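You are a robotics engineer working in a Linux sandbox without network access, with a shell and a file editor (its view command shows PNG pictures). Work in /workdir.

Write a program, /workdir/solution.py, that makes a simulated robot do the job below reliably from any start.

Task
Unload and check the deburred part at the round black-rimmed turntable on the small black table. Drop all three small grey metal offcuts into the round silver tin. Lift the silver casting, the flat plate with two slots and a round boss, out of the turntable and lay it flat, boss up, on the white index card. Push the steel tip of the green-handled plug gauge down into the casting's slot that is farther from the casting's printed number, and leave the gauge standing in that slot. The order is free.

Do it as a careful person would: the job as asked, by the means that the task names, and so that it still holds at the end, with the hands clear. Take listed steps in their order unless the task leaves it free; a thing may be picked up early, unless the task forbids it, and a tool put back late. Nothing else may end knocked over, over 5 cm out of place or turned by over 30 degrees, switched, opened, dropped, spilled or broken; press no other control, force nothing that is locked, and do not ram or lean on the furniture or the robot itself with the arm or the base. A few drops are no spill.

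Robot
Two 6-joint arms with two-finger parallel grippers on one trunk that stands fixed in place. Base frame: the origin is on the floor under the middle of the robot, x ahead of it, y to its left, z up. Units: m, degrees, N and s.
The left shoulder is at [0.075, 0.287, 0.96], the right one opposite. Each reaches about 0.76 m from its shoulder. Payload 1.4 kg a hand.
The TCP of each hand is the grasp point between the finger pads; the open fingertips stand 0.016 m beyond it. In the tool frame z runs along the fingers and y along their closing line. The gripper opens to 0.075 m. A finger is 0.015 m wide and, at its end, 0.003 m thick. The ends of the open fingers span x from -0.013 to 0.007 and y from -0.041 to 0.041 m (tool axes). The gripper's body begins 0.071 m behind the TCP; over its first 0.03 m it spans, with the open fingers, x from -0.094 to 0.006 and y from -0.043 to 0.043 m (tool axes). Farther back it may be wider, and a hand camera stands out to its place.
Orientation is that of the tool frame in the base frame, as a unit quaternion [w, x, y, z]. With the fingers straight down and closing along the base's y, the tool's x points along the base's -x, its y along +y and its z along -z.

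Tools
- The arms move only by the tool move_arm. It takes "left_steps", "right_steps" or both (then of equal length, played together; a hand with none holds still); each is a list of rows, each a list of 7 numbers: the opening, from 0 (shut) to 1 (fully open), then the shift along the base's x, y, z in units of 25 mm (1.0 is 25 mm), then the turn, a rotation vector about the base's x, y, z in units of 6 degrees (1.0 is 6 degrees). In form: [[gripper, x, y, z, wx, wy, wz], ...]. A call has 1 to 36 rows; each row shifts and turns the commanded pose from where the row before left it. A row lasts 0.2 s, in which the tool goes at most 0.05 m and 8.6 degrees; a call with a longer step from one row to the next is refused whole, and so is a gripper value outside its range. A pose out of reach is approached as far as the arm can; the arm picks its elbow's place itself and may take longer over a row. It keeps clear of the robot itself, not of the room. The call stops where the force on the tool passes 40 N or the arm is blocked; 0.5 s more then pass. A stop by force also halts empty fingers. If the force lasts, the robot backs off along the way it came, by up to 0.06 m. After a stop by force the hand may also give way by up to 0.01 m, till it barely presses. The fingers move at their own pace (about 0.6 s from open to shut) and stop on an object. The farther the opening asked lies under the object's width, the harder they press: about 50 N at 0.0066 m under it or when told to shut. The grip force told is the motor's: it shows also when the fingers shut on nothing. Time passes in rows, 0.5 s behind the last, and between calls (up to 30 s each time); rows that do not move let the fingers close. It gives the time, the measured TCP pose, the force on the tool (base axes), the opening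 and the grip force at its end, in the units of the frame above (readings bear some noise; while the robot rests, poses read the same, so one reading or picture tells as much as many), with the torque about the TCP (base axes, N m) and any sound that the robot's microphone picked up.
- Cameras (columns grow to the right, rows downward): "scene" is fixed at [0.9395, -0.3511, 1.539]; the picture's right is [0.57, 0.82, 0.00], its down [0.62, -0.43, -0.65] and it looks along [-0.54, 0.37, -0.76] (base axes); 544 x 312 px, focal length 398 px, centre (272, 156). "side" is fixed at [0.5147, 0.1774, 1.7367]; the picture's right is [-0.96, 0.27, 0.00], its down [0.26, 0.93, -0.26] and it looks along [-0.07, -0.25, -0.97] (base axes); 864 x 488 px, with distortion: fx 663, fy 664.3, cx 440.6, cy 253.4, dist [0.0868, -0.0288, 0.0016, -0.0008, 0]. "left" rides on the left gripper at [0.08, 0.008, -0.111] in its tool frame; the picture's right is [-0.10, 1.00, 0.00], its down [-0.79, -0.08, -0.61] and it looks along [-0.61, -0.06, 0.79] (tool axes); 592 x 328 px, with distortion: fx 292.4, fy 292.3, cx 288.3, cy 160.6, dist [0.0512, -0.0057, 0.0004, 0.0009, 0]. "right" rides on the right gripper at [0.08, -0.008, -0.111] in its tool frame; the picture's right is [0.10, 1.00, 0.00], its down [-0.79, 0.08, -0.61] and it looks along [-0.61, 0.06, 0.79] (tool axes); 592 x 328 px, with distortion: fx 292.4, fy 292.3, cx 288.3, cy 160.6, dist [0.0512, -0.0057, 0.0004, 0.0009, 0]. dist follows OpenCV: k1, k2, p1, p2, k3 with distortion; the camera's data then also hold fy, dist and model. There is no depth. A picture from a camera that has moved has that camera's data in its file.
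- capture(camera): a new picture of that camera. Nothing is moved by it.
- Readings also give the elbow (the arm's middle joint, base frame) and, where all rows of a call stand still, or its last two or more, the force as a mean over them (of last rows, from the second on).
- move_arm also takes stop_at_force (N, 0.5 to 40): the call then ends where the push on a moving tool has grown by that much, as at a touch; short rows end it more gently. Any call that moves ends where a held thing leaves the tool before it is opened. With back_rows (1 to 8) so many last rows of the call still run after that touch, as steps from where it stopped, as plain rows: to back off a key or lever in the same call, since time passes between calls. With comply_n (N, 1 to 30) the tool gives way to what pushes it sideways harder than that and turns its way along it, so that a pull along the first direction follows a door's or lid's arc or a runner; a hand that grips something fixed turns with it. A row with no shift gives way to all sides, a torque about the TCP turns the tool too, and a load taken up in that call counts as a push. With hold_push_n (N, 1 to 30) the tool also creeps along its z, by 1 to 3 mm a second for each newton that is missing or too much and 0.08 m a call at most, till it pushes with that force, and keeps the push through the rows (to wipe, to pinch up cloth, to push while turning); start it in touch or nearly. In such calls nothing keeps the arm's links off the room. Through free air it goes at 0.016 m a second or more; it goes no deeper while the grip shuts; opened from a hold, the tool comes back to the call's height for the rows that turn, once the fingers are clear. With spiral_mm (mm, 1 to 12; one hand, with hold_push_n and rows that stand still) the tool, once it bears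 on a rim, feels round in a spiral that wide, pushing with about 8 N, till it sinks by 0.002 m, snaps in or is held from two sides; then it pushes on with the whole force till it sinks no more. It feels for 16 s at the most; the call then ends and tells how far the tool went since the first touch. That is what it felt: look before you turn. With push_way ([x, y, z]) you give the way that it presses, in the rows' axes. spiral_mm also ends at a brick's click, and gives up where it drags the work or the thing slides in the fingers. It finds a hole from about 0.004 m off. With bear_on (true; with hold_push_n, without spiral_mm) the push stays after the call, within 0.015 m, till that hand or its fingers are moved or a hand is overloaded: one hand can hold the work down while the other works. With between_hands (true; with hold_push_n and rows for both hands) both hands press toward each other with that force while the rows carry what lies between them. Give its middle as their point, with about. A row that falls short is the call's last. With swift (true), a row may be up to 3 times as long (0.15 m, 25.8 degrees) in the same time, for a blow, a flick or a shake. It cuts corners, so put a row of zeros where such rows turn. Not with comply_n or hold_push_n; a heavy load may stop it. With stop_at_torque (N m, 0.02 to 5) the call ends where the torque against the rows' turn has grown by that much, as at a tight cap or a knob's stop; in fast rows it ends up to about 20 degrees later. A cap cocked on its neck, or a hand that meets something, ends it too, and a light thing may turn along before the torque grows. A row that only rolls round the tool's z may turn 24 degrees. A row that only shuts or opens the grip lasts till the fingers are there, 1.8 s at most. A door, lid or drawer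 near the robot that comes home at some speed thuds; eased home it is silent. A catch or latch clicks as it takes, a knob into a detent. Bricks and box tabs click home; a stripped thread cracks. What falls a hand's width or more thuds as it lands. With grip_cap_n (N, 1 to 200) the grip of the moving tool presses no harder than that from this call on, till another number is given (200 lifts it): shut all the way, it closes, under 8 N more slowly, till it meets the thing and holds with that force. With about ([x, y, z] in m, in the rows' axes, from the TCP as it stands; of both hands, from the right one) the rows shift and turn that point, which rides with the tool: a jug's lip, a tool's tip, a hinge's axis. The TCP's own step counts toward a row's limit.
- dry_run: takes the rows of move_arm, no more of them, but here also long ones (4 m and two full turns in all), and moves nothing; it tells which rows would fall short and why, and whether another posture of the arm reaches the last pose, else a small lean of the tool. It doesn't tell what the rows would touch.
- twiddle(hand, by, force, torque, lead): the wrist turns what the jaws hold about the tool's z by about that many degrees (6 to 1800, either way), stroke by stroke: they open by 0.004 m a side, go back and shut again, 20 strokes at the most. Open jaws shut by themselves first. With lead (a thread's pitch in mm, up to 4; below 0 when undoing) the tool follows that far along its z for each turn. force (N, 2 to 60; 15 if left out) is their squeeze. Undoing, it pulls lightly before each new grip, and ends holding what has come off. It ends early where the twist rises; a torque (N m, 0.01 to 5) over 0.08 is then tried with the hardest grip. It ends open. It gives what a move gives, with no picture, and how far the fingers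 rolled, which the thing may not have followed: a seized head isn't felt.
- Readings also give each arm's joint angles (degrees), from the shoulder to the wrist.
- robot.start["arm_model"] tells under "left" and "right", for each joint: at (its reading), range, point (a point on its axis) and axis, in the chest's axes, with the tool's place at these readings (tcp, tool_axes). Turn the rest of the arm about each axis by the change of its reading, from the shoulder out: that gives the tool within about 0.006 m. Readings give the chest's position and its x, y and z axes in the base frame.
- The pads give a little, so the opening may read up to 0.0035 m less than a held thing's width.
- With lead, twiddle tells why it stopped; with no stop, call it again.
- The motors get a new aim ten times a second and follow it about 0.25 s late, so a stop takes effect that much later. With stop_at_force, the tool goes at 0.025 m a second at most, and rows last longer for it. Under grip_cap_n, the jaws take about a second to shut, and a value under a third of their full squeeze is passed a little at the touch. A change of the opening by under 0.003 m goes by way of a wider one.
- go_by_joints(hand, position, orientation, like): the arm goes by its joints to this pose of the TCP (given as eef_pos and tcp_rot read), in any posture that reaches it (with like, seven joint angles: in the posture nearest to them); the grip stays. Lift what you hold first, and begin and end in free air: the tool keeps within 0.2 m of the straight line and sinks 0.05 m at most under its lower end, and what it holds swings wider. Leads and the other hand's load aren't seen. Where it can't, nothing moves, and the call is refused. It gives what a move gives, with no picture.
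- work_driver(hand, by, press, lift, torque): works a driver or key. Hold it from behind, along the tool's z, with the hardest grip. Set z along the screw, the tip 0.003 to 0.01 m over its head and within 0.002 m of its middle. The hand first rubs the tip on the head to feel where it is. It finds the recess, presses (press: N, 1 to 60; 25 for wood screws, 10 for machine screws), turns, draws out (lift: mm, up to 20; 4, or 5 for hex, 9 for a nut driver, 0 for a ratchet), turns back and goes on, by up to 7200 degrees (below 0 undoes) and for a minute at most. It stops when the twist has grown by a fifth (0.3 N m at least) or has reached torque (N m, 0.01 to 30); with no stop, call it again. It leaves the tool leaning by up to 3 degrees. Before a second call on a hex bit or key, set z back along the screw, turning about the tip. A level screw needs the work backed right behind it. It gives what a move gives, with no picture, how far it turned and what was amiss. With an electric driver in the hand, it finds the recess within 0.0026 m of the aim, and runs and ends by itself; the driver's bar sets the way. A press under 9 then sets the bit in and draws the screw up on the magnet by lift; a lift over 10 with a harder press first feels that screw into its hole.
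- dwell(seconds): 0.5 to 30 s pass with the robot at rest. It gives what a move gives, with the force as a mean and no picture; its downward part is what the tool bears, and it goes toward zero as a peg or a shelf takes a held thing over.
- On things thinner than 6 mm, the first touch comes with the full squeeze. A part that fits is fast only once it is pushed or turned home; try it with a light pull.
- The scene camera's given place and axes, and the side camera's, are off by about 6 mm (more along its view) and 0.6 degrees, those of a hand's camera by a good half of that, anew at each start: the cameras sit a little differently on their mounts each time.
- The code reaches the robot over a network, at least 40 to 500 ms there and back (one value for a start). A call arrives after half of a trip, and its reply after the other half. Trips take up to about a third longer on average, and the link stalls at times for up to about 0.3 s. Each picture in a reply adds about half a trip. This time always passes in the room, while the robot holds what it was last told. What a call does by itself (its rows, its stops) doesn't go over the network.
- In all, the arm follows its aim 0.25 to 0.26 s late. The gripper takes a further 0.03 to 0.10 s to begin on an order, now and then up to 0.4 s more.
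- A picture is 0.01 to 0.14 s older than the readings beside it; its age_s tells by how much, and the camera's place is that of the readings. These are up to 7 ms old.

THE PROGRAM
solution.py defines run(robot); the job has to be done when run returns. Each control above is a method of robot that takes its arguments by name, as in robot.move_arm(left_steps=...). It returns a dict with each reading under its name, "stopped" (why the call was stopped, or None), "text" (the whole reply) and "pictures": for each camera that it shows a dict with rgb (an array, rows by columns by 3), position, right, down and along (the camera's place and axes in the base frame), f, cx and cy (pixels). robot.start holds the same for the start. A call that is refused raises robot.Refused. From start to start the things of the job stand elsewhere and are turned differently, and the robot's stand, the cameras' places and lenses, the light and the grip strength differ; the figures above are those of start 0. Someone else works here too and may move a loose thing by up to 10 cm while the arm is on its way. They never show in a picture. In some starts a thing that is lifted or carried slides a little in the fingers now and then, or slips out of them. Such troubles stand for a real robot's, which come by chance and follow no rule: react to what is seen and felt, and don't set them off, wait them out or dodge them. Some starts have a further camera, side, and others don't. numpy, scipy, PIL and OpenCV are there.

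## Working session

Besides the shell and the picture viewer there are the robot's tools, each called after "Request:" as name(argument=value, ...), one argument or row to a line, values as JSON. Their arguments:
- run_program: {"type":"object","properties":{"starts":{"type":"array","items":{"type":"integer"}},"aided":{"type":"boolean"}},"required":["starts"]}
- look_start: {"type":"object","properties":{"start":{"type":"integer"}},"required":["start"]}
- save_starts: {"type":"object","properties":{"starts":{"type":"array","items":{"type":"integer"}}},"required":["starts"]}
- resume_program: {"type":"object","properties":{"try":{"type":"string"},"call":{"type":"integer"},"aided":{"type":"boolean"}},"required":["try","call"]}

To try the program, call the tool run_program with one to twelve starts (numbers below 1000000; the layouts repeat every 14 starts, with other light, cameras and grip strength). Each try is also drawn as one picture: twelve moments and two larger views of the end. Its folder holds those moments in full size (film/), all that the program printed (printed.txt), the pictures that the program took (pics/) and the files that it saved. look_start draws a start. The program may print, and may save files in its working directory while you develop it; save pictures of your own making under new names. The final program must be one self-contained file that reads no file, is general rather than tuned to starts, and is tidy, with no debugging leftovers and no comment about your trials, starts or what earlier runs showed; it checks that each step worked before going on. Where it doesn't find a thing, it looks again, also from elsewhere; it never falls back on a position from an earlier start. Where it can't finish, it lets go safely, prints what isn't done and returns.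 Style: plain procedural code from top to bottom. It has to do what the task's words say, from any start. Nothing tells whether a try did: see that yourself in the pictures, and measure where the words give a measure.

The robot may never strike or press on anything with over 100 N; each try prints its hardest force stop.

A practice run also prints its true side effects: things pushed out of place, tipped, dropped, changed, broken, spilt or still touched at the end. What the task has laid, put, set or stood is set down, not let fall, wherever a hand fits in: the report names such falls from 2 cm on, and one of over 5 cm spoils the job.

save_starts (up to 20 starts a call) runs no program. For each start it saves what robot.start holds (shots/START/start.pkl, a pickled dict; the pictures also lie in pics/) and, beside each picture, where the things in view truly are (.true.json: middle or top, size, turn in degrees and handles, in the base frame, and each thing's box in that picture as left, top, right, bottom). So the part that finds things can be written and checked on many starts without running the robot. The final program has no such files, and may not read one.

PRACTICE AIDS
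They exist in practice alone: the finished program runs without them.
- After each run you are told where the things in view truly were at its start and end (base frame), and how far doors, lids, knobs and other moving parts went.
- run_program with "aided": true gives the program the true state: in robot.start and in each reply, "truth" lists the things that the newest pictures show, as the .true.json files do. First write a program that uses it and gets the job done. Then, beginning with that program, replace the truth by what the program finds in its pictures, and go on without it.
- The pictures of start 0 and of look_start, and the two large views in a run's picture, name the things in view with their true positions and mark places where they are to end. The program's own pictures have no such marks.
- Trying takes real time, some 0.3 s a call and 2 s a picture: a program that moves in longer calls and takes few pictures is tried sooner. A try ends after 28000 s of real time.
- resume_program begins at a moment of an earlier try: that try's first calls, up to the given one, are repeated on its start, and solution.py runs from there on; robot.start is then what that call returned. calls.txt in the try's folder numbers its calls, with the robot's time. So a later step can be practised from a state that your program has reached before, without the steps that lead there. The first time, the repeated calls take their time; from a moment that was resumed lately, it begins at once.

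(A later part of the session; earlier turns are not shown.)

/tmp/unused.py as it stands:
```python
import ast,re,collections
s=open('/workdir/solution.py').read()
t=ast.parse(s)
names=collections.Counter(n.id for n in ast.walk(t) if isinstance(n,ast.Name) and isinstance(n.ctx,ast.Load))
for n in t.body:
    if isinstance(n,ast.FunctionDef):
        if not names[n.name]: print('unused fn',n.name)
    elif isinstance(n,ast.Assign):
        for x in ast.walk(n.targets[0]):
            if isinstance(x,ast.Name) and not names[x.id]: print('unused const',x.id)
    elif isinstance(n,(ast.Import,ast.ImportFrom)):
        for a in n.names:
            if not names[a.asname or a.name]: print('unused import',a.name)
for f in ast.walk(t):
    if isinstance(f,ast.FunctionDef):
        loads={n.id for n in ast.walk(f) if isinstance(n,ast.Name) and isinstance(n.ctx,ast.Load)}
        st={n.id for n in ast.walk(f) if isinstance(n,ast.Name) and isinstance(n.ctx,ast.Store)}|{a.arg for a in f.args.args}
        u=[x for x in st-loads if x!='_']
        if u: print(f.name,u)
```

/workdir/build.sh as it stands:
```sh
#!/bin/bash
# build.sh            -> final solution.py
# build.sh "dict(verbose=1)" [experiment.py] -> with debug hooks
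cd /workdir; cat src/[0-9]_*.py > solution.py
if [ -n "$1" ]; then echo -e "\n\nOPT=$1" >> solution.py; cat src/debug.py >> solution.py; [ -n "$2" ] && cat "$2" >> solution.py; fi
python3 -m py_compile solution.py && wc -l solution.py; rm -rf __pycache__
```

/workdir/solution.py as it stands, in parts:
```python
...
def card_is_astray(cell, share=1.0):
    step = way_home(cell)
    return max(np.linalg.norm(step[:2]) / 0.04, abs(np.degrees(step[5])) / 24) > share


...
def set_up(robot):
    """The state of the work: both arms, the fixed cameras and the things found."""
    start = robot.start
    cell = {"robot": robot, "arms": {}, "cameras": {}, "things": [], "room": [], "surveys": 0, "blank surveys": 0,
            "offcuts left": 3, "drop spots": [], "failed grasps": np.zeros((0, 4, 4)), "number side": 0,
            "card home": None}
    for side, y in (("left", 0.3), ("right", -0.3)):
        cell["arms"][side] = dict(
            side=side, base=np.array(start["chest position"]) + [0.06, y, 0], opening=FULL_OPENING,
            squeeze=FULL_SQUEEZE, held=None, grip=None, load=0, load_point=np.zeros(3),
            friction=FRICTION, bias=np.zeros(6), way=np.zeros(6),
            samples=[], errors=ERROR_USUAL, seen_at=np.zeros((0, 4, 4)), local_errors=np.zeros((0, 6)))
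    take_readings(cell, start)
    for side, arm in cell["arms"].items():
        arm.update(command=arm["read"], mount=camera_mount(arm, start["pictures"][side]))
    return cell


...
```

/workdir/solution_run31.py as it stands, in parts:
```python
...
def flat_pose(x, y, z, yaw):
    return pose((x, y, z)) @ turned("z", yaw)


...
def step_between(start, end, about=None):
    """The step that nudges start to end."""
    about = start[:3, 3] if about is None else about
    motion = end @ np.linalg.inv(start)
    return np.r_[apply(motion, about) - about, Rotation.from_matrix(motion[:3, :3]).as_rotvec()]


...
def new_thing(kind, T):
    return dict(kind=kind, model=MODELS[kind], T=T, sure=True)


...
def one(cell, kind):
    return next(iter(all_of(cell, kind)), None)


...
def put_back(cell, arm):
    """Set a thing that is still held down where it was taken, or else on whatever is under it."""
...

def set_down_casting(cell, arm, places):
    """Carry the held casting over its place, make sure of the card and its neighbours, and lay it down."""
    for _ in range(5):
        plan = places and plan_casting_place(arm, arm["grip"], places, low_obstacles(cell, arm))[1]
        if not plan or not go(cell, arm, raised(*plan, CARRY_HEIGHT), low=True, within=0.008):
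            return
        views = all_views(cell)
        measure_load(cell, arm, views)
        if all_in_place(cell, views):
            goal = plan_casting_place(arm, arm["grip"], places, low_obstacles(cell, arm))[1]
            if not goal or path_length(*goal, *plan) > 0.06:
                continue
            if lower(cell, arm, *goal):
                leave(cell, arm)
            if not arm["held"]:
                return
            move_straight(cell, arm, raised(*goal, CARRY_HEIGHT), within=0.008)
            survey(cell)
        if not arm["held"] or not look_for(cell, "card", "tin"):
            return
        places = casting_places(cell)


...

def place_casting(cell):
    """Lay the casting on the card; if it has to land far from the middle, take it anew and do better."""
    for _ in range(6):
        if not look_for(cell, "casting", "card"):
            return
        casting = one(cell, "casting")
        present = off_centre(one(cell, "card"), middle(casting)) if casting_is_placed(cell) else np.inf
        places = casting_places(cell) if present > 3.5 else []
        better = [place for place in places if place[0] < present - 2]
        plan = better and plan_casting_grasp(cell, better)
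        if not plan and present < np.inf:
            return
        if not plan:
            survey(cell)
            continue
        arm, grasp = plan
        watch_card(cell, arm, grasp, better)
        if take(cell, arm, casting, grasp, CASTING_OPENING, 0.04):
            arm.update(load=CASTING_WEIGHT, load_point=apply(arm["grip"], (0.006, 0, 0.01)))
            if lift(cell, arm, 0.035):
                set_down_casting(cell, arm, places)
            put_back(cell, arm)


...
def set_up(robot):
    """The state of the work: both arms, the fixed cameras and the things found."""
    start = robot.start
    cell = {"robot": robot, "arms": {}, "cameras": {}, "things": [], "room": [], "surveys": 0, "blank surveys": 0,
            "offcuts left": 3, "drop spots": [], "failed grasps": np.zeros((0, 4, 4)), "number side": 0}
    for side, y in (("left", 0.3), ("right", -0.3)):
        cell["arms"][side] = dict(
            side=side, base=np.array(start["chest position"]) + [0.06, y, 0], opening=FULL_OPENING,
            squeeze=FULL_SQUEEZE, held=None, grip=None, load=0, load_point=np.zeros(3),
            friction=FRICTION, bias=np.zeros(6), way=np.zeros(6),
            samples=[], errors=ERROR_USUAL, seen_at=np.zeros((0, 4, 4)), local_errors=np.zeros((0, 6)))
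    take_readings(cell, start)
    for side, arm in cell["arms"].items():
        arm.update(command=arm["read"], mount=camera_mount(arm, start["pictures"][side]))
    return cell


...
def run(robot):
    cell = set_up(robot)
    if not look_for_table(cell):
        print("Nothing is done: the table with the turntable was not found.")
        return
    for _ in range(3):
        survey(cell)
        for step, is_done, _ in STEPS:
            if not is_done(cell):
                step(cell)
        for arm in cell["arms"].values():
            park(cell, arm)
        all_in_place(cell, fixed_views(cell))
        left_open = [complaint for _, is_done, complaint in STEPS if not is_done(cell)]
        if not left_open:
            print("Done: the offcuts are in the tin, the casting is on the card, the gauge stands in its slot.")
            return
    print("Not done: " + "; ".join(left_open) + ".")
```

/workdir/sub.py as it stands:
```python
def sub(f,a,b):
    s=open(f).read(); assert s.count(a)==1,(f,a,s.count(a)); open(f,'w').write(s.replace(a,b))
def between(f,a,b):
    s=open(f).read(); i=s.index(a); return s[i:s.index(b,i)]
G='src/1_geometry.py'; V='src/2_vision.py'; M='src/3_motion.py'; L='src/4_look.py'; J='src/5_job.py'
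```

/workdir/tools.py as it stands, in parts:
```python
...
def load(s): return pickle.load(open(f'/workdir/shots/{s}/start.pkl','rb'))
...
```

Request:
run_program(
  starts=[69,65,50,44],
  aided=true,
)

```text
start 69: the program ran to its end; ended at 462 s after 197 calls; force stops 0; side effects: job card was pushed out of place; picture: runs/037_start69/film.png
truly, at the start (base frame, m): sprue offcut middle [0.544, -0.191, 0.744], turned -135.0 degrees; offcut tin middle [0.534, -0.018, 0.765], turned -135.0 degrees; sprue offcut middle [0.531, -0.147, 0.744], turned -103.0 degrees; sprue offcut middle [0.584, 0.128, 0.744], turned 129.0 degrees; finished casting middle [0.69, 0.065, 0.819], turned -135.0 degrees; index card middle [0.636, -0.117, 0.741], turned 115.0 degrees; plug gauge middle [0.559, -0.251, 0.747], turned -85.0 degrees; deburred slot top [0.694, 0.098, 0.797], turned -135.0 degrees
truly, at the end (base frame, m): sprue offcut middle [0.523, -0.004, 0.748], turned -152.0 degrees; offcut tin middle [0.534, -0.018, 0.765], turned -135.0 degrees; sprue offcut middle [0.529, -0.044, 0.748], turned 79.0 degrees; sprue offcut middle [0.542, -0.015, 0.748], turned 132.0 degrees; finished casting middle [0.686, 0.069, 0.82], turned -135.0 degrees; index card middle [0.616, -0.177, 0.741], turned 138.0 degrees; plug gauge middle [0.559, -0.251, 0.747], turned -85.0 degrees; deburred slot top [0.688, 0.102, 0.8], turned -135.0 degrees; black turntable middle [0.691, 0.066, 0.763], turned to 0.0 degrees (shut 0.0, open 360.0)
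truly, parts that move: black turntable turns from 0 (shut) to 360 (open) degrees: -0 at the start, -0 to -0 on the way, 0 at the end
displaced by [-23.1 -61.2   0.6] [-0.1 -0.1 19.8]
Traceback (most recent call last):
  File "solution.py", line 2187, in run
    if 'experiment' in globals(): experiment(robot)
                                  ~~~~~~~~~~^^^^^^^
  File "solution.py", line 2217, in experiment
    set_down_casting(cell,arm,places); cell['card home']=home
    ~~~~~~~~~~~~~~~~^^^^^^^^^^^^^^^^^
  File "solution.py", line 2126, in g
    try: r=f(*a,**k)
           ~^^^^^^^^
  File "solution.py", line 1605, in set_down_casting
    measure_load(cell, arm, views)
    ~~~~~~~~~~~~^^^^^^^^^^^^^^^^^^
  File "solution.py", line 2126, in g
    try: r=f(*a,**k)
           ~^^^^^^^^
  File "solution.py", line 1334, in measure_load
    least, hand = LEAST_SUPPORT[thing["kind"]], true_pose(arm)
                                ~~~~~^^^^^^^^
TypeError: 'NoneType' object is not subscriptable

start 65: the program ran to its end; ended at 473 s after 172 calls; force stops 7, the hardest at 40 N; side effects: job card was pushed out of place; picture: runs/037_start65/film.png
truly, at the start (base frame, m): sprue offcut middle [0.468, -0.102, 0.744], turned 135.0 degrees; offcut tin middle [0.428, 0.018, 0.765], turned -135.0 degrees; sprue offcut middle [0.521, -0.154, 0.744], turned 71.0 degrees; sprue offcut middle [0.413, 0.126, 0.744], turned 2.0 degrees; finished casting middle [0.584, 0.1, 0.819], turned -135.0 degrees; index card middle [0.531, -0.064, 0.741], turned -61.0 degrees; plug gauge middle [0.453, -0.216, 0.747], turned -85.0 degrees; deburred slot top [0.588, 0.133, 0.797], turned -135.0 degrees; black turntable middle [0.585, 0.101, 0.763], turned to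 -0.0 degrees (shut 0.0, open 360.0)
truly, at the end (base frame, m): sprue offcut middle [0.422, 0.015, 0.756], turned -142.0 degrees; offcut tin middle [0.428, 0.018, 0.765], turned -135.0 degrees; sprue offcut middle [0.446, 0.035, 0.748], turned 52.0 degrees; sprue offcut middle [0.43, 0.015, 0.748], turned -47.0 degrees; finished casting middle [0.584, 0.1, 0.819], turned -135.0 degrees; index card middle [0.532, -0.133, 0.741], turned -44.0 degrees; plug gauge middle [0.453, -0.216, 0.747], turned -85.0 degrees; deburred slot top [0.588, 0.133, 0.797], turned -135.0 degrees; black turntable middle [0.585, 0.101, 0.763], turned to -0.0 degrees (shut 0.0, open 360.0)
truly, parts that move: black turntable turns from 0 (shut) to 360 (open) degrees: -0 at the start, -0 to -0 on the way, -0 at the end
displaced by [ -8.7 -76.3  -0. ] [-0.2 -0.1 25.9]
Traceback (most recent call last):
  File "solution.py", line 2187, in run
    if 'experiment' in globals(): experiment(robot)
                                  ~~~~~~~~~~^^^^^^^
  File "solution.py", line 2217, in experiment
    set_down_casting(cell,arm,places); cell['card home']=home
    ~~~~~~~~~~~~~~~~^^^^^^^^^^^^^^^^^
  File "solution.py", line 2126, in g
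    try: r=f(*a,**k)
           ~^^^^^^^^
  File "solution.py", line 1605, in set_down_casting
    measure_load(cell, arm, views)
    ~~~~~~~~~~~~^^^^^^^^^^^^^^^^^^
  File "solution.py", line 2126, in g
    try: r=f(*a,**k)
           ~^^^^^^^^
  File "solution.py", line 1334, in measure_load
    least, hand = LEAST_SUPPORT[thing["kind"]], true_pose(arm)
                                ~~~~~^^^^^^^^
TypeError: 'NoneType' object is not subscriptable

start 50: the program ran to its end; ended at 579 s after 293 calls; force stops 0; side effects: none; picture: runs/037_start50/film.png
truly, at the start (base frame, m): sprue offcut middle [0.546, 0.017, 0.744], turned -125.0 degrees; offcut tin middle [0.498, 0.088, 0.765], turned -135.0 degrees; sprue offcut middle [0.497, -0.072, 0.744], turned 58.0 degrees; sprue offcut middle [0.523, 0.2, 0.744], turned 179.0 degrees; finished casting middle [0.654, 0.171, 0.819], turned -135.0 degrees; index card middle [0.624, -0.024, 0.741], turned 102.0 degrees; plug gauge middle [0.523, -0.145, 0.747], turned -85.0 degrees; deburred slot top [0.659, 0.204, 0.797], turned -135.0 degrees; black turntable middle [0.656, 0.172, 0.763], turned to -0.0 degrees (shut 0.0, open 360.0)
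truly, at the end (base frame, m): sprue offcut middle [0.508, 0.088, 0.748], turned -169.0 degrees; offcut tin middle [0.499, 0.088, 0.765], turned -135.0 degrees; sprue offcut middle [0.49, 0.105, 0.751], turned 34.0 degrees; sprue offcut middle [0.475, 0.078, 0.748], turned 41.0 degrees; finished casting middle [0.609, -0.028, 0.765], turned -81.0 degrees; index card middle [0.624, -0.024, 0.741], turned 102.0 degrees; plug gauge middle [0.585, -0.008, 0.785], turned 120.0 degrees; deburred slot top [0.585, -0.007, 0.742], turned -81.0 degrees
truly, parts that move: black turntable turns from 0 (shut) to 360 (open) degrees: -0 at the start, -0 to -0 on the way, 0 at the end
displaced by [-0. -0.  0.] [-0.  0.  0.]
placed True way home [1.  1.1 0. ] [0.  0.  0.1]
gauge True

start 44: the program ran to its end; ended at 2709 s after 1014 calls; force stops 0; side effects: slot gauge on the floor; job card was pushed out of place; picture: runs/037_start44/film.png
truly, at the start (base frame, m): sprue offcut middle [0.473, -0.191, 0.744], turned -135.0 degrees; offcut tin middle [0.463, -0.018, 0.765], turned -135.0 degrees; sprue offcut middle [0.461, -0.157, 0.744], turned -147.0 degrees; sprue offcut middle [0.465, 0.092, 0.744], turned 174.0 degrees; finished casting middle [0.619, 0.065, 0.819], turned -135.0 degrees; index card middle [0.54, -0.134, 0.741], turned -85.0 degrees; plug gauge middle [0.488, -0.251, 0.747], turned -85.0 degrees; deburred slot top [0.623, 0.098, 0.797], turned -135.0 degrees; black turntable middle [0.62, 0.066, 0.763], turned to -0.0 degrees (shut 0.0, open 360.0)
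truly, at the end (base frame, m): sprue offcut middle [0.477, -0.038, 0.751], turned 130.0 degrees; offcut tin middle [0.463, -0.018, 0.765], turned -135.0 degrees; sprue offcut middle [0.458, -0.015, 0.756], turned 176.0 degrees; sprue offcut middle [0.461, -0.019, 0.748], turned 139.0 degrees; finished casting middle [0.52, -0.173, 0.765], turned -25.0 degrees; index card middle [0.538, -0.206, 0.741], turned -12.0 degrees; plug gauge middle [0.293, -0.282, 0.007], turned -159.0 degrees; deburred slot top [0.489, -0.18, 0.742], turned -25.0 degrees; black turntable middle [0.62, 0.066, 0.763], turned to 0.0 degrees (shut 0.0, open 360.0)
truly, parts that move: black turntable turns from 0 (shut) to 360 (open) degrees: -0 at the start, -0 to -0 on the way, 0 at the end; console emergency stop button slides from 0 (shut) to 6 (open) mm: 0 at the start, 0 to 0 on the way, 0 at the end
displaced by [  6.  -52.3   0.4] [ 0.   0.  28.9]
placed True way home [ 1.7 72.1  0. ] [  0.    0.  -73.2]
gauge False
```

```bash
cd /workdir && cp solution_run31.py solution.py; for s in 65 44 69 50; do echo "== $s"; sed -n '/WAY HOME\|return_card/,$p' runs/037_start$s/dbg.txt | grep -E "WAY HOME|DRAWN|!!|return_card|reload|lift_casting|FORCED|approach -> False|plan_card|plan_casting_grasp|PUT BACK|MISSING|take " | sed 's/  */ /g' | cut -c1-135 | head -$([ $s = 44 ] && echo 60 || echo 26); done
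```

```text
== 65
[62] WAY HOME [-31.1 -79.8 0. ] [ 0. 0. 46.5]
[76] DRAWN
[93] plan_card_stroke 0.4s ['right', '[ 524. -128. 759.] az 90 lean 0 side 0', '[ 496. -148. 759.] az -241 lean 0 side 0']
[93] WAY HOME [-27.9 -20.1 0. ] [ 0. 0. 29.]
[113] DRAWN
[129] plan_card_stroke 0.7s ['right', '[ 518. -145. 759.] az 75 lean 0 side 0', '[ 496. -148. 759.] az -264 lean 0 side 0']
[129] WAY HOME [-22.3 -3.5 0. ] [ 0. 0. 20.6]
[136] !! right hand out of reach, approached as far as the arm can: row 1 (row 1: joint 4 at its end (1 is at the shoulder); short by 0
[139] !! stopped in row 4 (right hand): the force on the tool passed its limit at 40 N (the readings are from after the stop); the comm
[142] !! stopped in row 4 (right hand): the force on the tool passed its limit at 40 N (the readings are from after the stop); the comm
[145] !! stopped in row 4 (right hand): the force on the tool passed its limit at 40 N (the readings are from after the stop); the comm
[146] approach -> False
[146] DRAWN
[146] plan_card_stroke 0.4s ['right', '[ 518. -145. 759.] az 75 lean 0 side 0', '[ 496. -148. 759.] az -264 lean 0 side 0']
[146] WAY HOME [-22.3 -3.5 0. ] [ 0. 0. 20.6]
[148] !! stopped in row 5 (right hand): the force on the tool passed its limit at 40 N (the readings are from after the stop); the comm
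[151] !! stopped in row 4 (right hand): the force on the tool passed its limit at 40 N (the readings are from after the stop); the comm
[154] !! stopped in row 5 (right hand): the force on the tool passed its limit at 40 N (the readings are from after the stop); the comm
[157] !! stopped in row 4 (right hand): the force on the tool passed its limit at 40 N (the readings are from after the stop); the comm
[158] approach -> False
[158] DRAWN
[158] return_card -> None
[158] plan_casting_grasp 0.6s ['left', '[544. 61. 827.] az -45 lean 50 side 4']
[159] !! right hand out of reach, approached as far as the arm can: row 4 (row 4: joint 3, 4 at its end (1 is at the shoulder); short b
[168] approach -> False
[168] take casting False w 59.9 err[-0.4 -0.5 -0.7] yaw -135/-135.0 tilt 3.7/3 F [-2.9 0.2 0.3]
== 44
[59] WAY HOME [ -4.4 -46.2 0. ] [ 0. 0. 70.1]
[73] DRAWN
[90] plan_card_stroke 0.7s ['right', '[ 541. -171. 759.] az -90 lean 0 side 0', '[ 529. -174. 759.] az -39 lean 0 side 0']
[90] WAY HOME [-12.4 -2.3 0. ] [ 0. 0. 50.8]
[104] DRAWN
[120] plan_card_stroke 0.9s ['right', '[ 538. -177. 759.] az -90 lean 0 side 0', '[ 529. -174. 759.] az -46 lean 0 side 0']
[120] WAY HOME [-9.4 3.4 0. ] [ 0. 0. 44.2]
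[134] DRAWN
[146] plan_card_stroke 0.7s ['right', '[ 539. -178. 759.] az -90 lean 0 side 0', '[ 529. -174. 759.] az -49 lean 0 side 0']
[146] WAY HOME [-10. 4.5 0. ] [ 0. 0. 41.]
[160] DRAWN
[160] return_card -> None
[160] plan_casting_grasp 1.2s ['left', '[577. 36. 828.] az -45 lean 55 side 3']
[171] take casting True w 39.6 err[-0.6 -2. -0.9] yaw -135/-135.0 tilt 3.3/3 F [-2.7 0.9 1.2]
[181] lift_casting -> True
[186] FORCED DROP
[209] MISSING gauge 0.14/151 err[-0.7 1.2 0.3] yaw -3/-85.0 tilt 89.9/90
[209] plan_casting_grasp 0.1s ['right', '[ 532. -103. 792.] az -32 lean 34 side 21']
[219] take casting True w 39.7 err[-0.1 -1.2 -0.4] yaw -121/-122.0 tilt 22.5/22 F [-5.4 -1.7 1. ]
[227] lift_casting -> True
[269] reload_casting -> None
[269] plan_card_stroke 1.1s ['right', '[ 512. -222. 760.] az 60 lean 16 side 0', '[ 529. -125. 760.] az -26 lean 16 side 0']
[269] WAY HOME [18.6 90.4 0. ] [ 0. 0. -85.8]
[276] MISSING card 0.42/144 err[-0.5 -0.6 -9.5] yaw 1/1.0 tilt 0.1/15
[277] approach -> False
[277] DRAWN
[295] plan_card_stroke 1.0s ['right', '[ 513. -221. 760.] az 75 lean 16 side 0', '[ 529. -127. 760.] az -11 lean 16 side 0']
[295] WAY HOME [19.1 89.6 0. ] [ 0. 0. -86.2]
[301] MISSING card 0.42/181 err[ 0.8 0.1 -9.4] yaw 1/1.0 tilt 0.1/15
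[301] approach -> False
[301] DRAWN
[313] MISSING gauge 0.11/264 err[0. 0.8 0.3] yaw -6/-85.0 tilt 90.0/90
[313] plan_card_stroke 1.1s ['right', '[ 513. -222. 760.] az 75 lean 16 side 0', '[ 529. -126. 760.] az -12 lean 16 side 0']
[313] WAY HOME [18.3 90. 0. ] [ 0. 0. -86.6]
[319] MISSING card 0.37/180 err[ 1.5 -0.4 -9.5] yaw 1/1.0 tilt 0.2/15
[319] approach -> False
[319] DRAWN
[337] plan_card_stroke 1.0s ['right', '[ 514. -221. 760.] az 75 lean 16 side 0', '[ 529. -126. 760.] az -12 lean 16 side 0']
[337] WAY HOME [17.8 89.2 0. ] [ 0. 0. -87.2]
[343] MISSING card 0.35/180 err[ 2. 0.5 -9.8] yaw 2/1.0 tilt 0.3/15
[343] approach -> False
[343] DRAWN
[343] return_card -> None
[359] plan_card_stroke 0.9s ['right', '[ 515. -221. 760.] az 90 lean 16 side 0', '[ 529. -128. 760.] az 4 lean 16 side 0']
[359] WAY HOME [17.7 89.6 0. ] [ 0. 0. -86.4]
[365] MISSING card 0.33/177 err[ 2.2 0.1 -9.6] yaw 1/1.0 tilt 0.3/15
[365] approach -> False
[365] DRAWN
[377] plan_card_stroke 1.0s ['right', '[ 514. -221. 760.] az 90 lean 16 side 0', '[ 529. -128. 760.] az 4 lean 16 side 0']
[377] WAY HOME [19. 89.5 0. ] [ 0. 0. -86.2]
[383] MISSING card 0.34/177 err[ 0.9 0.1 -9.5] yaw 1/1.0 tilt 0.3/15
[383] approach -> False
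[383] DRAWN
[399] MISSING gauge 0.09/315 err[11.1 7.5 0.6] yaw -7/-85.0 tilt 89.9/90
[399] plan_card_stroke 2.3s ['right', '[ 515. -222. 760.] az 90 lean 16 side 0', '[ 529. -128. 760.] az 4 lean 16 side 0']
[399] WAY HOME [17.9 90.2 0. ] [ 0. 0. -86.1]
[405] MISSING card 0.35/183 err[ 1.9 -0.6 -9.9] yaw 1/1.0 tilt 0.3/15
[405] approach -> False
[405] DRAWN
[423] plan_card_stroke 1.1s ['right', '[ 515. -221. 760.] az 90 lean 16 side 0', '[ 529. -128. 760.] az 4 lean 16 side 0']
== 69
[61] WAY HOME [-29.9 -61.9 0. ] [ 0. 0. 49.7]
[75] DRAWN
[92] plan_card_stroke 0.2s ['right', '[ 613. -157. 760.] az 0 lean 32 side 0', '[ 601. -180. 760.] az 40 lean 32 side 0']
[92] WAY HOME [-13.8 -17.5 0. ] [ 0. 0. 39.6]
[108] DRAWN
[124] plan_card_stroke 0.2s ['right', '[ 612. -171. 760.] az 0 lean 32 side 0', '[ 600. -179. 760.] az 33 lean 32 side 0']
[124] WAY HOME [-12.6 -3.6 0. ] [ 0. 0. 33.]
[142] DRAWN
[154] plan_card_stroke 0.1s ['right', '[ 606. -173. 760.] az 0 lean 32 side 0', '[ 600. -178. 760.] az 30 lean 32 side 0']
[154] WAY HOME [-7.5 -1.1 0. ] [ 0. 0. 29.6]
[176] DRAWN
[176] return_card -> None
[176] plan_casting_grasp 4.5s ['left', '[656. 34. 828.] az -45 lean 65 side 4']
[187] take casting True w 39.7 err[-0.1 -3.2 0.1] yaw -135/-135.0 tilt 3.6/3 F [-0.7 0.4 1. ]
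[192] !! stopped (left hand): the held thing left the tool; the commanded pose is now the measured one
[193] lift_casting -> False
== 50
[94] return_card -> None
[94] plan_casting_grasp 1.1s ['left', '[620. 133. 827.] az -45 lean 60 side 4']
[106] take casting True w 39.8 err[ 0.1 -1. -1.1] yaw -134/-135.0 tilt 3.3/3 F [-2.7 0.5 1.8]
[114] lift_casting -> True
[121] FORCED DROP
[141] plan_casting_grasp 0.2s ['right', '[607. -17. 788.] az -10 lean 41 side 23']
[152] take casting True w 40.0 err[ 0.2 -2.6 -0.6] yaw -100/-100.0 tilt 23.2/23 F [-4.9 -1.5 2.1]
[160] lift_casting -> True
[211] take gauge True w 14.9 err[ 0.2 2.9 -0.1] yaw -160/-85.0 tilt 90.0/90 F [6.2 2.5 2.1]
[240] take gauge True w 14.7 err[-1.6 -1.1 -0. ] yaw 142/-136.0 tilt 90.0/90 F [-3.2 -1.6 1.4]
```

```bash
cd /workdir && cat t38.py | head -30; grep -E "^\[(12[0-9]|13[0-9]|14[0-2])\]" runs/037_start65/dbg.txt | sed 's/  */ /g' | cut -c1-260 | tail -22; python3 - <<'E'
import pickle,numpy as np
np.set_printoptions(precision=0,suppress=True,linewidth=200)
R=pickle.load(open('/workdir/runs/037_start65/log.pkl','rb'))
for n,k,r in R['moves']:
    if 112<=n<=140: print(n,[a for a in k if 'steps' in a or a=='hand'],len(k.get('right_steps',[])),np.array(r['right_eef_pos'])*1e3,np.array(r['right_joint angles']),np.array(r['right_wrist_force']),(r['stopped'] or '')[:20])
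E
python3 - <<'E'
import ast
s=open('/workdir/src/3_motion.py').read()
for n in ast.parse(s).body:
    if isinstance(n,ast.FunctionDef) and n.name in('joints_for','range_left'): print(ast.get_source_segment(s,n),'\n')
E
grep -n "RANGE\|LIMIT" src/3_motion.py | head
```

```text
from t21 import *
run,side,lo,hi=sys.argv[1],sys.argv[2],int(sys.argv[3]),int(sys.argv[4])
R=runlog(run); L=[l for l in R['log'] if l['call']<lo and 'cam' in l][-1]; c=unstrip(L['cell']); A=c['arms'][side]; C=A['command']
print('bias',A['bias'],'fr',A['friction'])
for k,a,r in R['moves']:
    if L['call']<k<=hi and side+'_steps' in a:
        for row in a[side+'_steps']: C=nudge(C,np.r_[np.array(row[1:4])*.025,np.radians(row[4:])*6])
        A['read']=rp(r,side); T=true_pose(A)
        g=gaps_to([one(c,'tin')],A,T,r[side+'_gripper_width'])
        print(k,len(a[side+'_steps']),'true',(T[:3,3]*1e3).round(),'q',joints_for(A,A['read']).round(1),'cmd-q',(joints_for(A,C)-joints_for(A,A['read'])).round(1),'F',r[side+'_wrist_force'],'gap',(g*1e3).round(1))
[125] view left e [-0.9 -4.2 -1.1] [ 1.2 -1.4 -2. ] d [-1.3 -0.7 -0. ] [ 0. -0.5 0. ] tab 0.70/400 cas 0.51/48 tin 0.83/68 car 0.49/12
[125] plan_watch 0.3s ['[599. 245. 872.] az -41 lean 24 side 0']
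[126] travel left True n 1 to [599. 245. 872.] miss [-2.3 -0.8 1.6] [ 0.5 0.5 -0.1] F [-8.3 -0.9 -0.8] w 74.5
[127] view left e [-2.6 -8.5 -2.4] [ 2.1 -1.1 -1.5] d [-1.4 -2.7 -0.1] [ 0.4 -0.3 -0.1] tab 0.73/343 cas 0.80/283 car 0.19/21
[129] confirm casting 0.83/888 err[-0.4 -0.5 -0.7] yaw -135/-135.0 tilt 3.7/3
[129] confirm tin 0.87/399 err[ 0.7 -0.2 -0.4] yaw -1/-135.0 tilt 0.1/0
[129] find_again card True err[-0.2 -0. -0.8] yaw 144/-36.0 tilt 0.1/0
[129] confirm gauge 0.67/227 err[-0.5 -0. -0.2] yaw -125/-85.0 tilt 90.0/90
[129] survey
[129] . table [581. 97. 740.] sure 0.00 unseen
[129] . casting [579. 96. 818.] sure 0.89 err[-0.4 -0.5 -0.7] yaw -135/-135.0 tilt 3.7/3
[129] . tin [424. 14. 765.] sure 0.86 err[ 0.7 -0.2 -0.4] yaw -1/-135.0 tilt 0.1/0
[129] . card [ 518. -145. 740.] sure 1.02 err[-0.2 -0. -0.8] yaw 144/-36.0 tilt 0.1/0
[129] . gauge [ 448. -220. 747.] sure 0.61 err[-0.5 -0. -0.2] yaw -125/-85.0 tilt 90.0/90
[129] plan_card_stroke 0.7s ['right', '[ 518. -145. 759.] az 75 lean 0 side 0', '[ 496. -148. 759.] az -264 lean 0 side 0']
[129] WAY HOME [-22.3 -3.5 0. ] [ 0. 0. 20.6]
[130] travel left True n 1 to [270. 227. 980.] miss [ 0.4 -0.4 -3.8] [-0.1 0.3 -0.3] F [ 4.9 -0.3 2.3] w 74.5
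[136] !! right hand out of reach, approached as far as the arm can: row 1 (row 1: joint 4 at its end (1 is at the shoulder); short by 0.008 m and 1.0 degrees)
[137] travel right False n 7 to [ 518. -145. 799.] miss [32. 14. 36.7] [ 2. -7.1 -0.3] F [ 0. -0.4 1.2] w 75.0
[139] !! stopped in row 4 (right hand): the force on the tool passed its limit at 40 N (the readings are from after the stop); the commanded pose is now the measured one
[140] travel right False n 3 to [ 518. -145. 799.] miss [ 4.9 2.4 -39.3] [-3.8 1. -1.4] F [3.2 1.6 1.1] w 75.0
[142] !! stopped in row 4 (right hand): the force on the tool passed its limit at 40 N (the readings are from after the stop); the commanded pose is now the measured one
112 ['right_steps'] 2 [ 516. -134.  759.] [ 25.  56.   0.  74.  46.  89. -94.] [4. 4. 5.] 
113 ['right_steps'] 9 [ 524. -133.  808.] [ 24.  52.   0.  70.  53.  89. -94.] [ 0.  1. -2.] 
114 ['right_steps'] 23 [ 411. -241.  858.] [ 6. 32.  0. 91. 57. 88. 27.] [ 4.  1. -1.] 
115 ['right_steps'] 1 [ 412. -241.  858.] [ 6. 32.  0. 91. 57. 88. 27.] [ 1. -0.  0.] 
117 ['right_steps'] 18 [ 504. -124.  870.] [20. 54.  0. 50. 69. 92. 30.] [-2. -2.  0.] 
119 ['right_steps'] 8 [ 588. -101.  842.] [ 23.  57.   0.  54.  43. 107.  32.] [-1. -1.  0.] 
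121 ['right_steps'] 10 [404. -30. 862.] [35. 53.  0. 55. 74. 89. 28.] [-4. -3. -0.] 
123 ['right_steps'] 26 [ 276. -416.  978.] [-24.   4.   0. 101.  76.  90. -23.] [-3.  2. -1.] 
124 ['left_steps'] 0 [ 276. -417.  978.] [-24.   4.   0. 101.  76.  90. -23.] [-2.  3. -2.] 
126 ['left_steps'] 0 [ 277. -417.  978.] [-24.   4.   0. 101.  76.  90. -23.] [-2.  1. -2.] 
130 ['left_steps'] 0 [ 277. -417.  978.] [-24.   4.   0. 101.  76.  90. -24.] [-1.  1. -0.] 
131 ['right_steps'] 31 [ 524. -140.  804.] [ 23.  72.   0.  32.  78.  89. -52.] [-5. -2.  0.] 
132 ['right_steps'] 3 [ 515. -146.  787.] [ 23.  73.   0.  33.  78.  89. -52.] [-5. -2.  0.] 
133 ['right_steps'] 4 [ 534. -139.  806.] [ 23.  74.   0.  26.  79.  90. -51.] [-3. -1. -0.] 
134 ['right_steps'] 5 [ 518. -145.  786.] [ 23.  78.   0.  24.  83.  90. -51.] [-1. -1.  2.] 
135 ['right_steps'] 4 [ 539. -135.  823.] [ 23.  78.   0.  15.  85.  90. -51.] [-2. -1.  3.] 
136 ['right_steps'] 8 [ 544. -134.  826.] [ 23.  78.   0.  15.  85.  90. -51.] [-1. -1.  2.] 
137 ['hand'] 0 [ 554. -130.  835.] [ 23.  77.   0.  14.  83.  90. -51.] [ 0. -0.  1.] 
138 ['right_steps'] 13 [ 534. -140.  780.] [ 22.  86.   0.   7.  88.  90. -51.] [25. 11.  5.] 
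139 ['right_steps'] 8 [ 527. -142.  761.] [ 23.  88.   0.   9.  86.  92. -49.] [5. 4. 2.] stopped in row 4 (ri
140 ['hand'] 0 [ 527. -141.  759.] [ 23.  88.   0.  10.  86.  92. -50.] [3. 2. 1.] 
def joints_for(arm, T):
    """The joint angles for a pose, or for each of a stack of poses."""
    x, y, z, place = np.moveaxis(T[..., :3, :], (-1, -2), (0, 1))
    wrist = (place + x * WRIST_IN_TOOL[0] + z * WRIST_IN_TOOL[2]).T - arm["base"]
    base = np.arctan2(wrist[..., 1], wrist[..., 0])
    cos, sin = np.cos(base), np.sin(base)
    pitch = np.arctan2(z[0] * cos + z[1] * sin, -z[2])
    level = -np.array([np.cos(pitch) * cos, np.cos(pitch) * sin, np.sin(pitch)])
    ahead = np.hypot(wrist[..., 0], wrist[..., 1]) - 0.02 - WRIST * np.sin(pitch)
    above = wrist[..., 2] + WRIST * np.cos(pitch)
    bend = (ahead ** 2 + above ** 2 - UPPER_ARM ** 2 - FOREARM ** 2) / (2 * UPPER_ARM * FOREARM)
    elbow = np.arccos(np.clip(bend, -1, 1))
    shoulder = np.arctan2(ahead, above) - np.arctan2(FOREARM * np.sin(elbow), UPPER_ARM + FOREARM * np.cos(elbow))
    swing = np.arcsin(np.clip(z[0] * sin - z[1] * cos, -1, 1))
    roll = np.arctan2(-(y * level).sum(0), (x * level).sum(0))
    return np.degrees([base, shoulder, elbow, np.pi - pitch - shoulder - elbow, swing, roll]).T 

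def range_left(arm, T):
    """How many degrees the joint nearest to its limit has left at a pose as it would be read."""
    joints = joints_for(arm, T)
    return np.minimum(joints - JOINT_RANGE[0], JOINT_RANGE[1] - joints).min(-1) 

6:JOINT_RANGE = np.array([[-100, -40, 20, -70, -83, -114], [100, 112, 150, 97.5, 83, 114]])
42:    return np.minimum(joints - JOINT_RANGE[0], JOINT_RANGE[1] - joints).min(-1)
```

```bash
cd /workdir && mv src src_cardstroke && cp -r src_run31 src && cat > /tmp/e.py <<'E'
from sub import *
sub(J,'''def place_casting(cell):
''','''def card_is_astray(cell):
    """Whether the card has ended up far from where it lay before the casting fell."""
    if cell["card before fall"] is None:
        return False
    x, y, *_, turn = step_between(cell["card before fall"], one(cell, "card")["T"])
    return np.hypot(x, y) > 0.05 or abs(np.sin(turn)) > np.sin(np.radians(30))


def place_casting(cell):
''')
sub(J,'''                set_down_casting(cell, arm, places)
            put_back(cell, arm)
''','''                set_down_casting(cell, arm, places)
            put_back(cell, arm)
        if casting.get("fallen") and cell["card before fall"] is None:
            cell["card before fall"] = one(cell, "card")["T"]
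''')
sub(J,'''"failed grasps": np.zeros((0, 4, 4)), "number side": 0}''','''"failed grasps": np.zeros((0, 4, 4)), "number side": 0,
            "card before fall": None}''')
sub(J,'''        if not left_open:
            print("Done: the offcuts are in the tin, the casting is on the card, the gauge stands in its slot.")
            return
    print("Not done: " + "; ".join(left_open) + ".")''','''        if not left_open:
            break
    if card_is_astray(cell):
        left_open.append("the card has been out of place since the casting fell")
    if left_open:
        print("Not done: " + "; ".join(left_open) + ".")
    else:
        print("Done: the offcuts are in the tin, the casting is on the card, the gauge stands in its slot.")''')
E
PYTHONPATH=. python3 /tmp/e.py && ./build.sh && awk 'length>120' solution.py | wc -l && python3 /tmp/unused.py && diff solution_run31.py solution.py | grep -c '^[<>]'
python3 - <<'E'
import solution as s
for name,(x,y,yaw) in dict(start69=(.6,-.195,155),replay=(.631,-.134,114),flipped=(.636,-.117,-65),turned=(.636,-.117,-30)).items():
    cell={"things":[s.new_thing("card",s.flat_pose(x,y,.74,yaw))],"card before fall":s.flat_pose(.636,-.117,.74,115)}
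    print(name,s.card_is_astray(cell))
E
rm -rf __pycache__
```

```text
1994 solution.py
0
unused fn run
23
start69 True
replay False
flipped False
turned True
```

Request:
run_program(
  starts=[70,71,72,73,74,75,76],
  aided=false,
)

```text
start 70: the program ran to its end; ended at 447 s after 235 calls; force stops 0; side effects: none; picture: runs/038_start70/film.png
truly, at the start (base frame, m): sprue offcut middle [0.509, -0.227, 0.744], turned -135.0 degrees; offcut tin middle [0.499, -0.053, 0.765], turned -135.0 degrees; sprue offcut middle [0.512, -0.181, 0.744], turned -115.0 degrees; sprue offcut middle [0.507, 0.11, 0.744], turned 6.0 degrees; finished casting middle [0.654, 0.029, 0.819], turned -135.0 degrees; index card middle [0.575, -0.169, 0.741], turned -85.0 degrees; plug gauge middle [0.523, -0.287, 0.747], turned -85.0 degrees; deburred slot top [0.659, 0.062, 0.797], turned -135.0 degrees; console emergency stop button middle [0.389, 0.46, 1.13], slid to 0.0 (shut 0.0, open 0.006); black turntable middle [0.656, 0.03, 0.763], turned to -0.0 degrees (shut 0.0, open 360.0)
truly, at the end (base frame, m): sprue offcut middle [0.511, -0.032, 0.748], turned -164.0 degrees; offcut tin middle [0.499, -0.053, 0.765], turned -135.0 degrees; sprue offcut middle [0.48, -0.052, 0.753], turned 109.0 degrees; sprue offcut middle [0.5, -0.055, 0.748], turned -56.0 degrees; finished casting middle [0.57, -0.164, 0.765], turned -110.0 degrees; index card middle [0.575, -0.169, 0.741], turned -85.0 degrees; plug gauge middle [0.559, -0.134, 0.785], turned 114.0 degrees; deburred slot top [0.559, -0.133, 0.742], turned -110.0 degrees; console emergency stop button middle [0.389, 0.46, 1.13], slid to 0.0 (shut 0.0, open 0.006)
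truly, parts that move: console emergency stop button slides from 0 (shut) to 6 (open) mm: 0 at the start, 0 to 0 on the way, 0 at the end; black turntable turns from 0 (shut) to 360 (open) degrees: -0 at the start, -0 to -0 on the way, 0 at the end
Done: the offcuts are in the tin, the casting is on the card, the gauge stands in its slot.

start 71: the program ran to its end; ended at 624 s after 264 calls; force stops 0; side effects: none; picture: runs/038_start71/film.png
truly, at the start (base frame, m): sprue offcut middle [0.534, -0.11, 0.744], turned 133.0 degrees; offcut tin middle [0.534, 0.053, 0.765], turned -135.0 degrees; sprue offcut middle [0.522, -0.042, 0.744], turned 114.0 degrees; sprue offcut middle [0.558, 0.197, 0.744], turned -105.0 degrees; finished casting middle [0.69, 0.136, 0.819], turned -135.0 degrees; index card middle [0.624, -0.061, 0.741], turned 63.0 degrees; plug gauge middle [0.559, -0.18, 0.747], turned -85.0 degrees; deburred slot top [0.694, 0.168, 0.797], turned -135.0 degrees
truly, at the end (base frame, m): sprue offcut middle [0.535, 0.064, 0.756], turned -138.0 degrees; offcut tin middle [0.534, 0.053, 0.765], turned -135.0 degrees; sprue offcut middle [0.537, 0.062, 0.748], turned -97.0 degrees; sprue offcut middle [0.542, 0.023, 0.75], turned -170.0 degrees; finished casting middle [0.622, -0.065, 0.765], turned -96.0 degrees; index card middle [0.624, -0.061, 0.741], turned 63.0 degrees; plug gauge middle [0.604, -0.039, 0.785], turned 119.0 degrees; deburred slot top [0.604, -0.038, 0.742], turned -96.0 degrees
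truly, parts that move: black turntable turns from 0 (shut) to 360 (open) degrees: -0 at the start, -0 to -0 on the way, 0 at the end; console emergency stop button slides from 0 (shut) to 6 (open) mm: 0 at the start, 0 to 0 on the way, 0 at the end
Done: the offcuts are in the tin, the casting is on the card, the gauge stands in its slot.

start 72: the program ran to its end; ended at 435 s after 229 calls; force stops 0; side effects: none; picture: runs/038_start72/film.png
truly, at the start (base frame, m): sprue offcut middle [0.473, -0.191, 0.744], turned -135.0 degrees; offcut tin middle [0.463, -0.018, 0.765], turned -135.0 degrees; sprue offcut middle [0.461, -0.156, 0.744], turned -147.0 degrees; sprue offcut middle [0.465, 0.092, 0.744], turned 174.0 degrees; finished casting middle [0.619, 0.065, 0.819], turned -135.0 degrees; index card middle [0.54, -0.134, 0.741], turned -85.0 degrees; plug gauge middle [0.488, -0.251, 0.747], turned -85.0 degrees; deburred slot top [0.623, 0.098, 0.797], turned -135.0 degrees; black turntable middle [0.62, 0.066, 0.763], turned to -0.0 degrees (shut 0.0, open 360.0)
truly, at the end (base frame, m): sprue offcut middle [0.478, -0.003, 0.748], turned -148.0 degrees; offcut tin middle [0.463, -0.018, 0.765], turned -135.0 degrees; sprue offcut middle [0.451, -0.006, 0.751], turned -94.0 degrees; sprue offcut middle [0.468, -0.021, 0.748], turned 131.0 degrees; finished casting middle [0.543, -0.135, 0.765], turned -106.0 degrees; index card middle [0.539, -0.134, 0.741], turned -84.0 degrees; plug gauge middle [0.531, -0.103, 0.785], turned 119.0 degrees; deburred slot top [0.53, -0.106, 0.742], turned -106.0 degrees; black turntable middle [0.62, 0.066, 0.763], turned to 0.0 degrees (shut 0.0, open 360.0)
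truly, parts that move: black turntable turns from 0 (shut) to 360 (open) degrees: -0 at the start, -0 to -0 on the way, 0 at the end; console emergency stop button slides from 0 (shut) to 6 (open) mm: 0 at the start, 0 to 0 on the way, 0 at the end
Done: the offcuts are in the tin, the casting is on the card, the gauge stands in its slot.

start 73: the program ran to its end; ended at 533 s after 240 calls; force stops 0; side effects: none; picture: runs/038_start73/film.png
truly, at the start (base frame, m): sprue offcut middle [0.465, -0.104, 0.744], turned 121.0 degrees; offcut tin middle [0.463, 0.053, 0.765], turned -135.0 degrees; sprue offcut middle [0.522, 0.011, 0.744], turned 132.0 degrees; sprue offcut middle [0.532, 0.206, 0.744], turned 116.0 degrees; finished casting middle [0.619, 0.136, 0.819], turned -135.0 degrees; index card middle [0.54, -0.063, 0.741], turned -85.0 degrees; plug gauge middle [0.488, -0.18, 0.747], turned -85.0 degrees; deburred slot top [0.623, 0.168, 0.797], turned -135.0 degrees; black turntable middle [0.62, 0.136, 0.763], turned to -0.0 degrees (shut 0.0, open 360.0)
truly, at the end (base frame, m): sprue offcut middle [0.482, 0.072, 0.748], turned 37.0 degrees; offcut tin middle [0.463, 0.053, 0.765], turned -135.0 degrees; sprue offcut middle [0.448, 0.064, 0.752], turned 134.0 degrees; sprue offcut middle [0.461, 0.051, 0.748], turned 137.0 degrees; finished casting middle [0.54, -0.064, 0.765], turned -105.0 degrees; index card middle [0.542, -0.064, 0.741], turned -85.0 degrees; plug gauge middle [0.527, -0.034, 0.785], turned 120.0 degrees; deburred slot top [0.527, -0.034, 0.742], turned -105.0 degrees; black turntable middle [0.62, 0.136, 0.763], turned to 0.0 degrees (shut 0.0, open 360.0)
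truly, parts that move: black turntable turns from 0 (shut) to 360 (open) degrees: -0 at the start, -0 to -0 on the way, 0 at the end
Done: the offcuts are in the tin, the casting is on the card, the gauge stands in its slot.

start 74: the program ran to its end; ended at 404 s after 214 calls; force stops 0; side effects: none; picture: runs/038_start74/film.png
truly, at the start (base frame, m): sprue offcut middle [0.46, -0.194, 0.744], turned -73.0 degrees; offcut tin middle [0.463, -0.018, 0.765], turned -135.0 degrees; sprue offcut middle [0.475, -0.133, 0.744], turned 76.0 degrees; sprue offcut middle [0.484, 0.12, 0.744], turned 103.0 degrees; finished casting middle [0.619, 0.065, 0.819], turned -135.0 degrees; index card middle [0.54, -0.134, 0.741], turned -85.0 degrees; plug gauge middle [0.488, -0.251, 0.747], turned -85.0 degrees; deburred slot top [0.623, 0.098, 0.797], turned -135.0 degrees; black turntable middle [0.62, 0.066, 0.763], turned to -0.0 degrees (shut 0.0, open 360.0)
truly, at the end (base frame, m): sprue offcut middle [0.478, -0.004, 0.751], turned 51.0 degrees; offcut tin middle [0.463, -0.018, 0.765], turned -135.0 degrees; sprue offcut middle [0.438, -0.019, 0.754], turned 75.0 degrees; sprue offcut middle [0.467, -0.02, 0.748], turned 141.0 degrees; finished casting middle [0.541, -0.133, 0.765], turned -105.0 degrees; index card middle [0.539, -0.133, 0.741], turned -85.0 degrees; plug gauge middle [0.529, -0.102, 0.785], turned 116.0 degrees; deburred slot top [0.528, -0.104, 0.742], turned -105.0 degrees; black turntable middle [0.62, 0.066, 0.763], turned to 0.0 degrees (shut 0.0, open 360.0)
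truly, parts that move: black turntable turns from 0 (shut) to 360 (open) degrees: -0 at the start, -0 to -0 on the way, 0 at the end
Done: the offcuts are in the tin, the casting is on the card, the gauge stands in its slot.

start 75: the program ran to its end; ended at 571 s after 284 calls; force stops 0; side effects: none; picture: runs/038_start75/film.png
truly, at the start (base frame, m): sprue offcut middle [0.509, -0.156, 0.744], turned -135.0 degrees; offcut tin middle [0.499, 0.018, 0.765], turned -135.0 degrees; sprue offcut middle [0.603, -0.178, 0.744], turned -116.0 degrees; sprue offcut middle [0.514, 0.126, 0.744], turned -150.0 degrees; finished casting middle [0.654, 0.1, 0.819], turned -135.0 degrees; index card middle [0.585, -0.055, 0.741], turned -117.0 degrees; plug gauge middle [0.523, -0.216, 0.747], turned -85.0 degrees; deburred slot top [0.659, 0.133, 0.797], turned -135.0 degrees
truly, at the end (base frame, m): sprue offcut middle [0.518, 0.009, 0.748], turned -138.0 degrees; offcut tin middle [0.499, 0.018, 0.765], turned -135.0 degrees; sprue offcut middle [0.481, 0.005, 0.748], turned -146.0 degrees; sprue offcut middle [0.501, 0.017, 0.748], turned 144.0 degrees; finished casting middle [0.582, -0.077, 0.765], turned -100.0 degrees; index card middle [0.587, -0.055, 0.741], turned -117.0 degrees; plug gauge middle [0.569, -0.039, 0.785], turned 116.0 degrees; deburred slot top [0.567, -0.049, 0.742], turned -100.0 degrees
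truly, parts that move: black turntable turns from 0 (shut) to 360 (open) degrees: -0 at the start, -0 to -0 on the way, -0 at the end
Done: the offcuts are in the tin, the casting is on the card, the gauge stands in its slot.

start 76: the program ran to its end; ended at 611 s after 315 calls; force stops 0; side effects: none; picture: runs/038_start76/film.png
truly, at the start (base frame, m): sprue offcut middle [0.544, -0.191, 0.744], turned -135.0 degrees; offcut tin middle [0.534, -0.018, 0.765], turned -135.0 degrees; sprue offcut middle [0.541, -0.147, 0.744], turned 29.0 degrees; sprue offcut middle [0.542, 0.105, 0.744], turned 92.0 degrees; finished casting middle [0.69, 0.065, 0.819], turned -135.0 degrees; index card middle [0.61, -0.134, 0.741], turned -85.0 degrees; plug gauge middle [0.559, -0.251, 0.747], turned -85.0 degrees; deburred slot top [0.694, 0.098, 0.797], turned -135.0 degrees
truly, at the end (base frame, m): sprue offcut middle [0.509, -0.016, 0.748], turned 173.0 degrees; offcut tin middle [0.534, -0.018, 0.765], turned -135.0 degrees; sprue offcut middle [0.556, -0.017, 0.751], turned 0.0 degrees; sprue offcut middle [0.532, -0.017, 0.748], turned 141.0 degrees; finished casting middle [0.611, -0.135, 0.765], turned -112.0 degrees; index card middle [0.611, -0.133, 0.741], turned -85.0 degrees; plug gauge middle [0.604, -0.099, 0.785], turned 109.0 degrees; deburred slot top [0.602, -0.104, 0.742], turned -112.0 degrees; console emergency stop button middle [0.424, 0.495, 1.13], slid to 0.0 (shut 0.0, open 0.006)
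truly, parts that move: console emergency stop button slides from 0 (shut) to 6 (open) mm: 0 at the start, 0 to 0 on the way, 0 at the end; black turntable turns from 0 (shut) to 360 (open) degrees: -0 at the start, -0 to -0 on the way, 0 at the end
Done: the offcuts are in the tin, the casting is on the card, the gauge stands in its slot.
```

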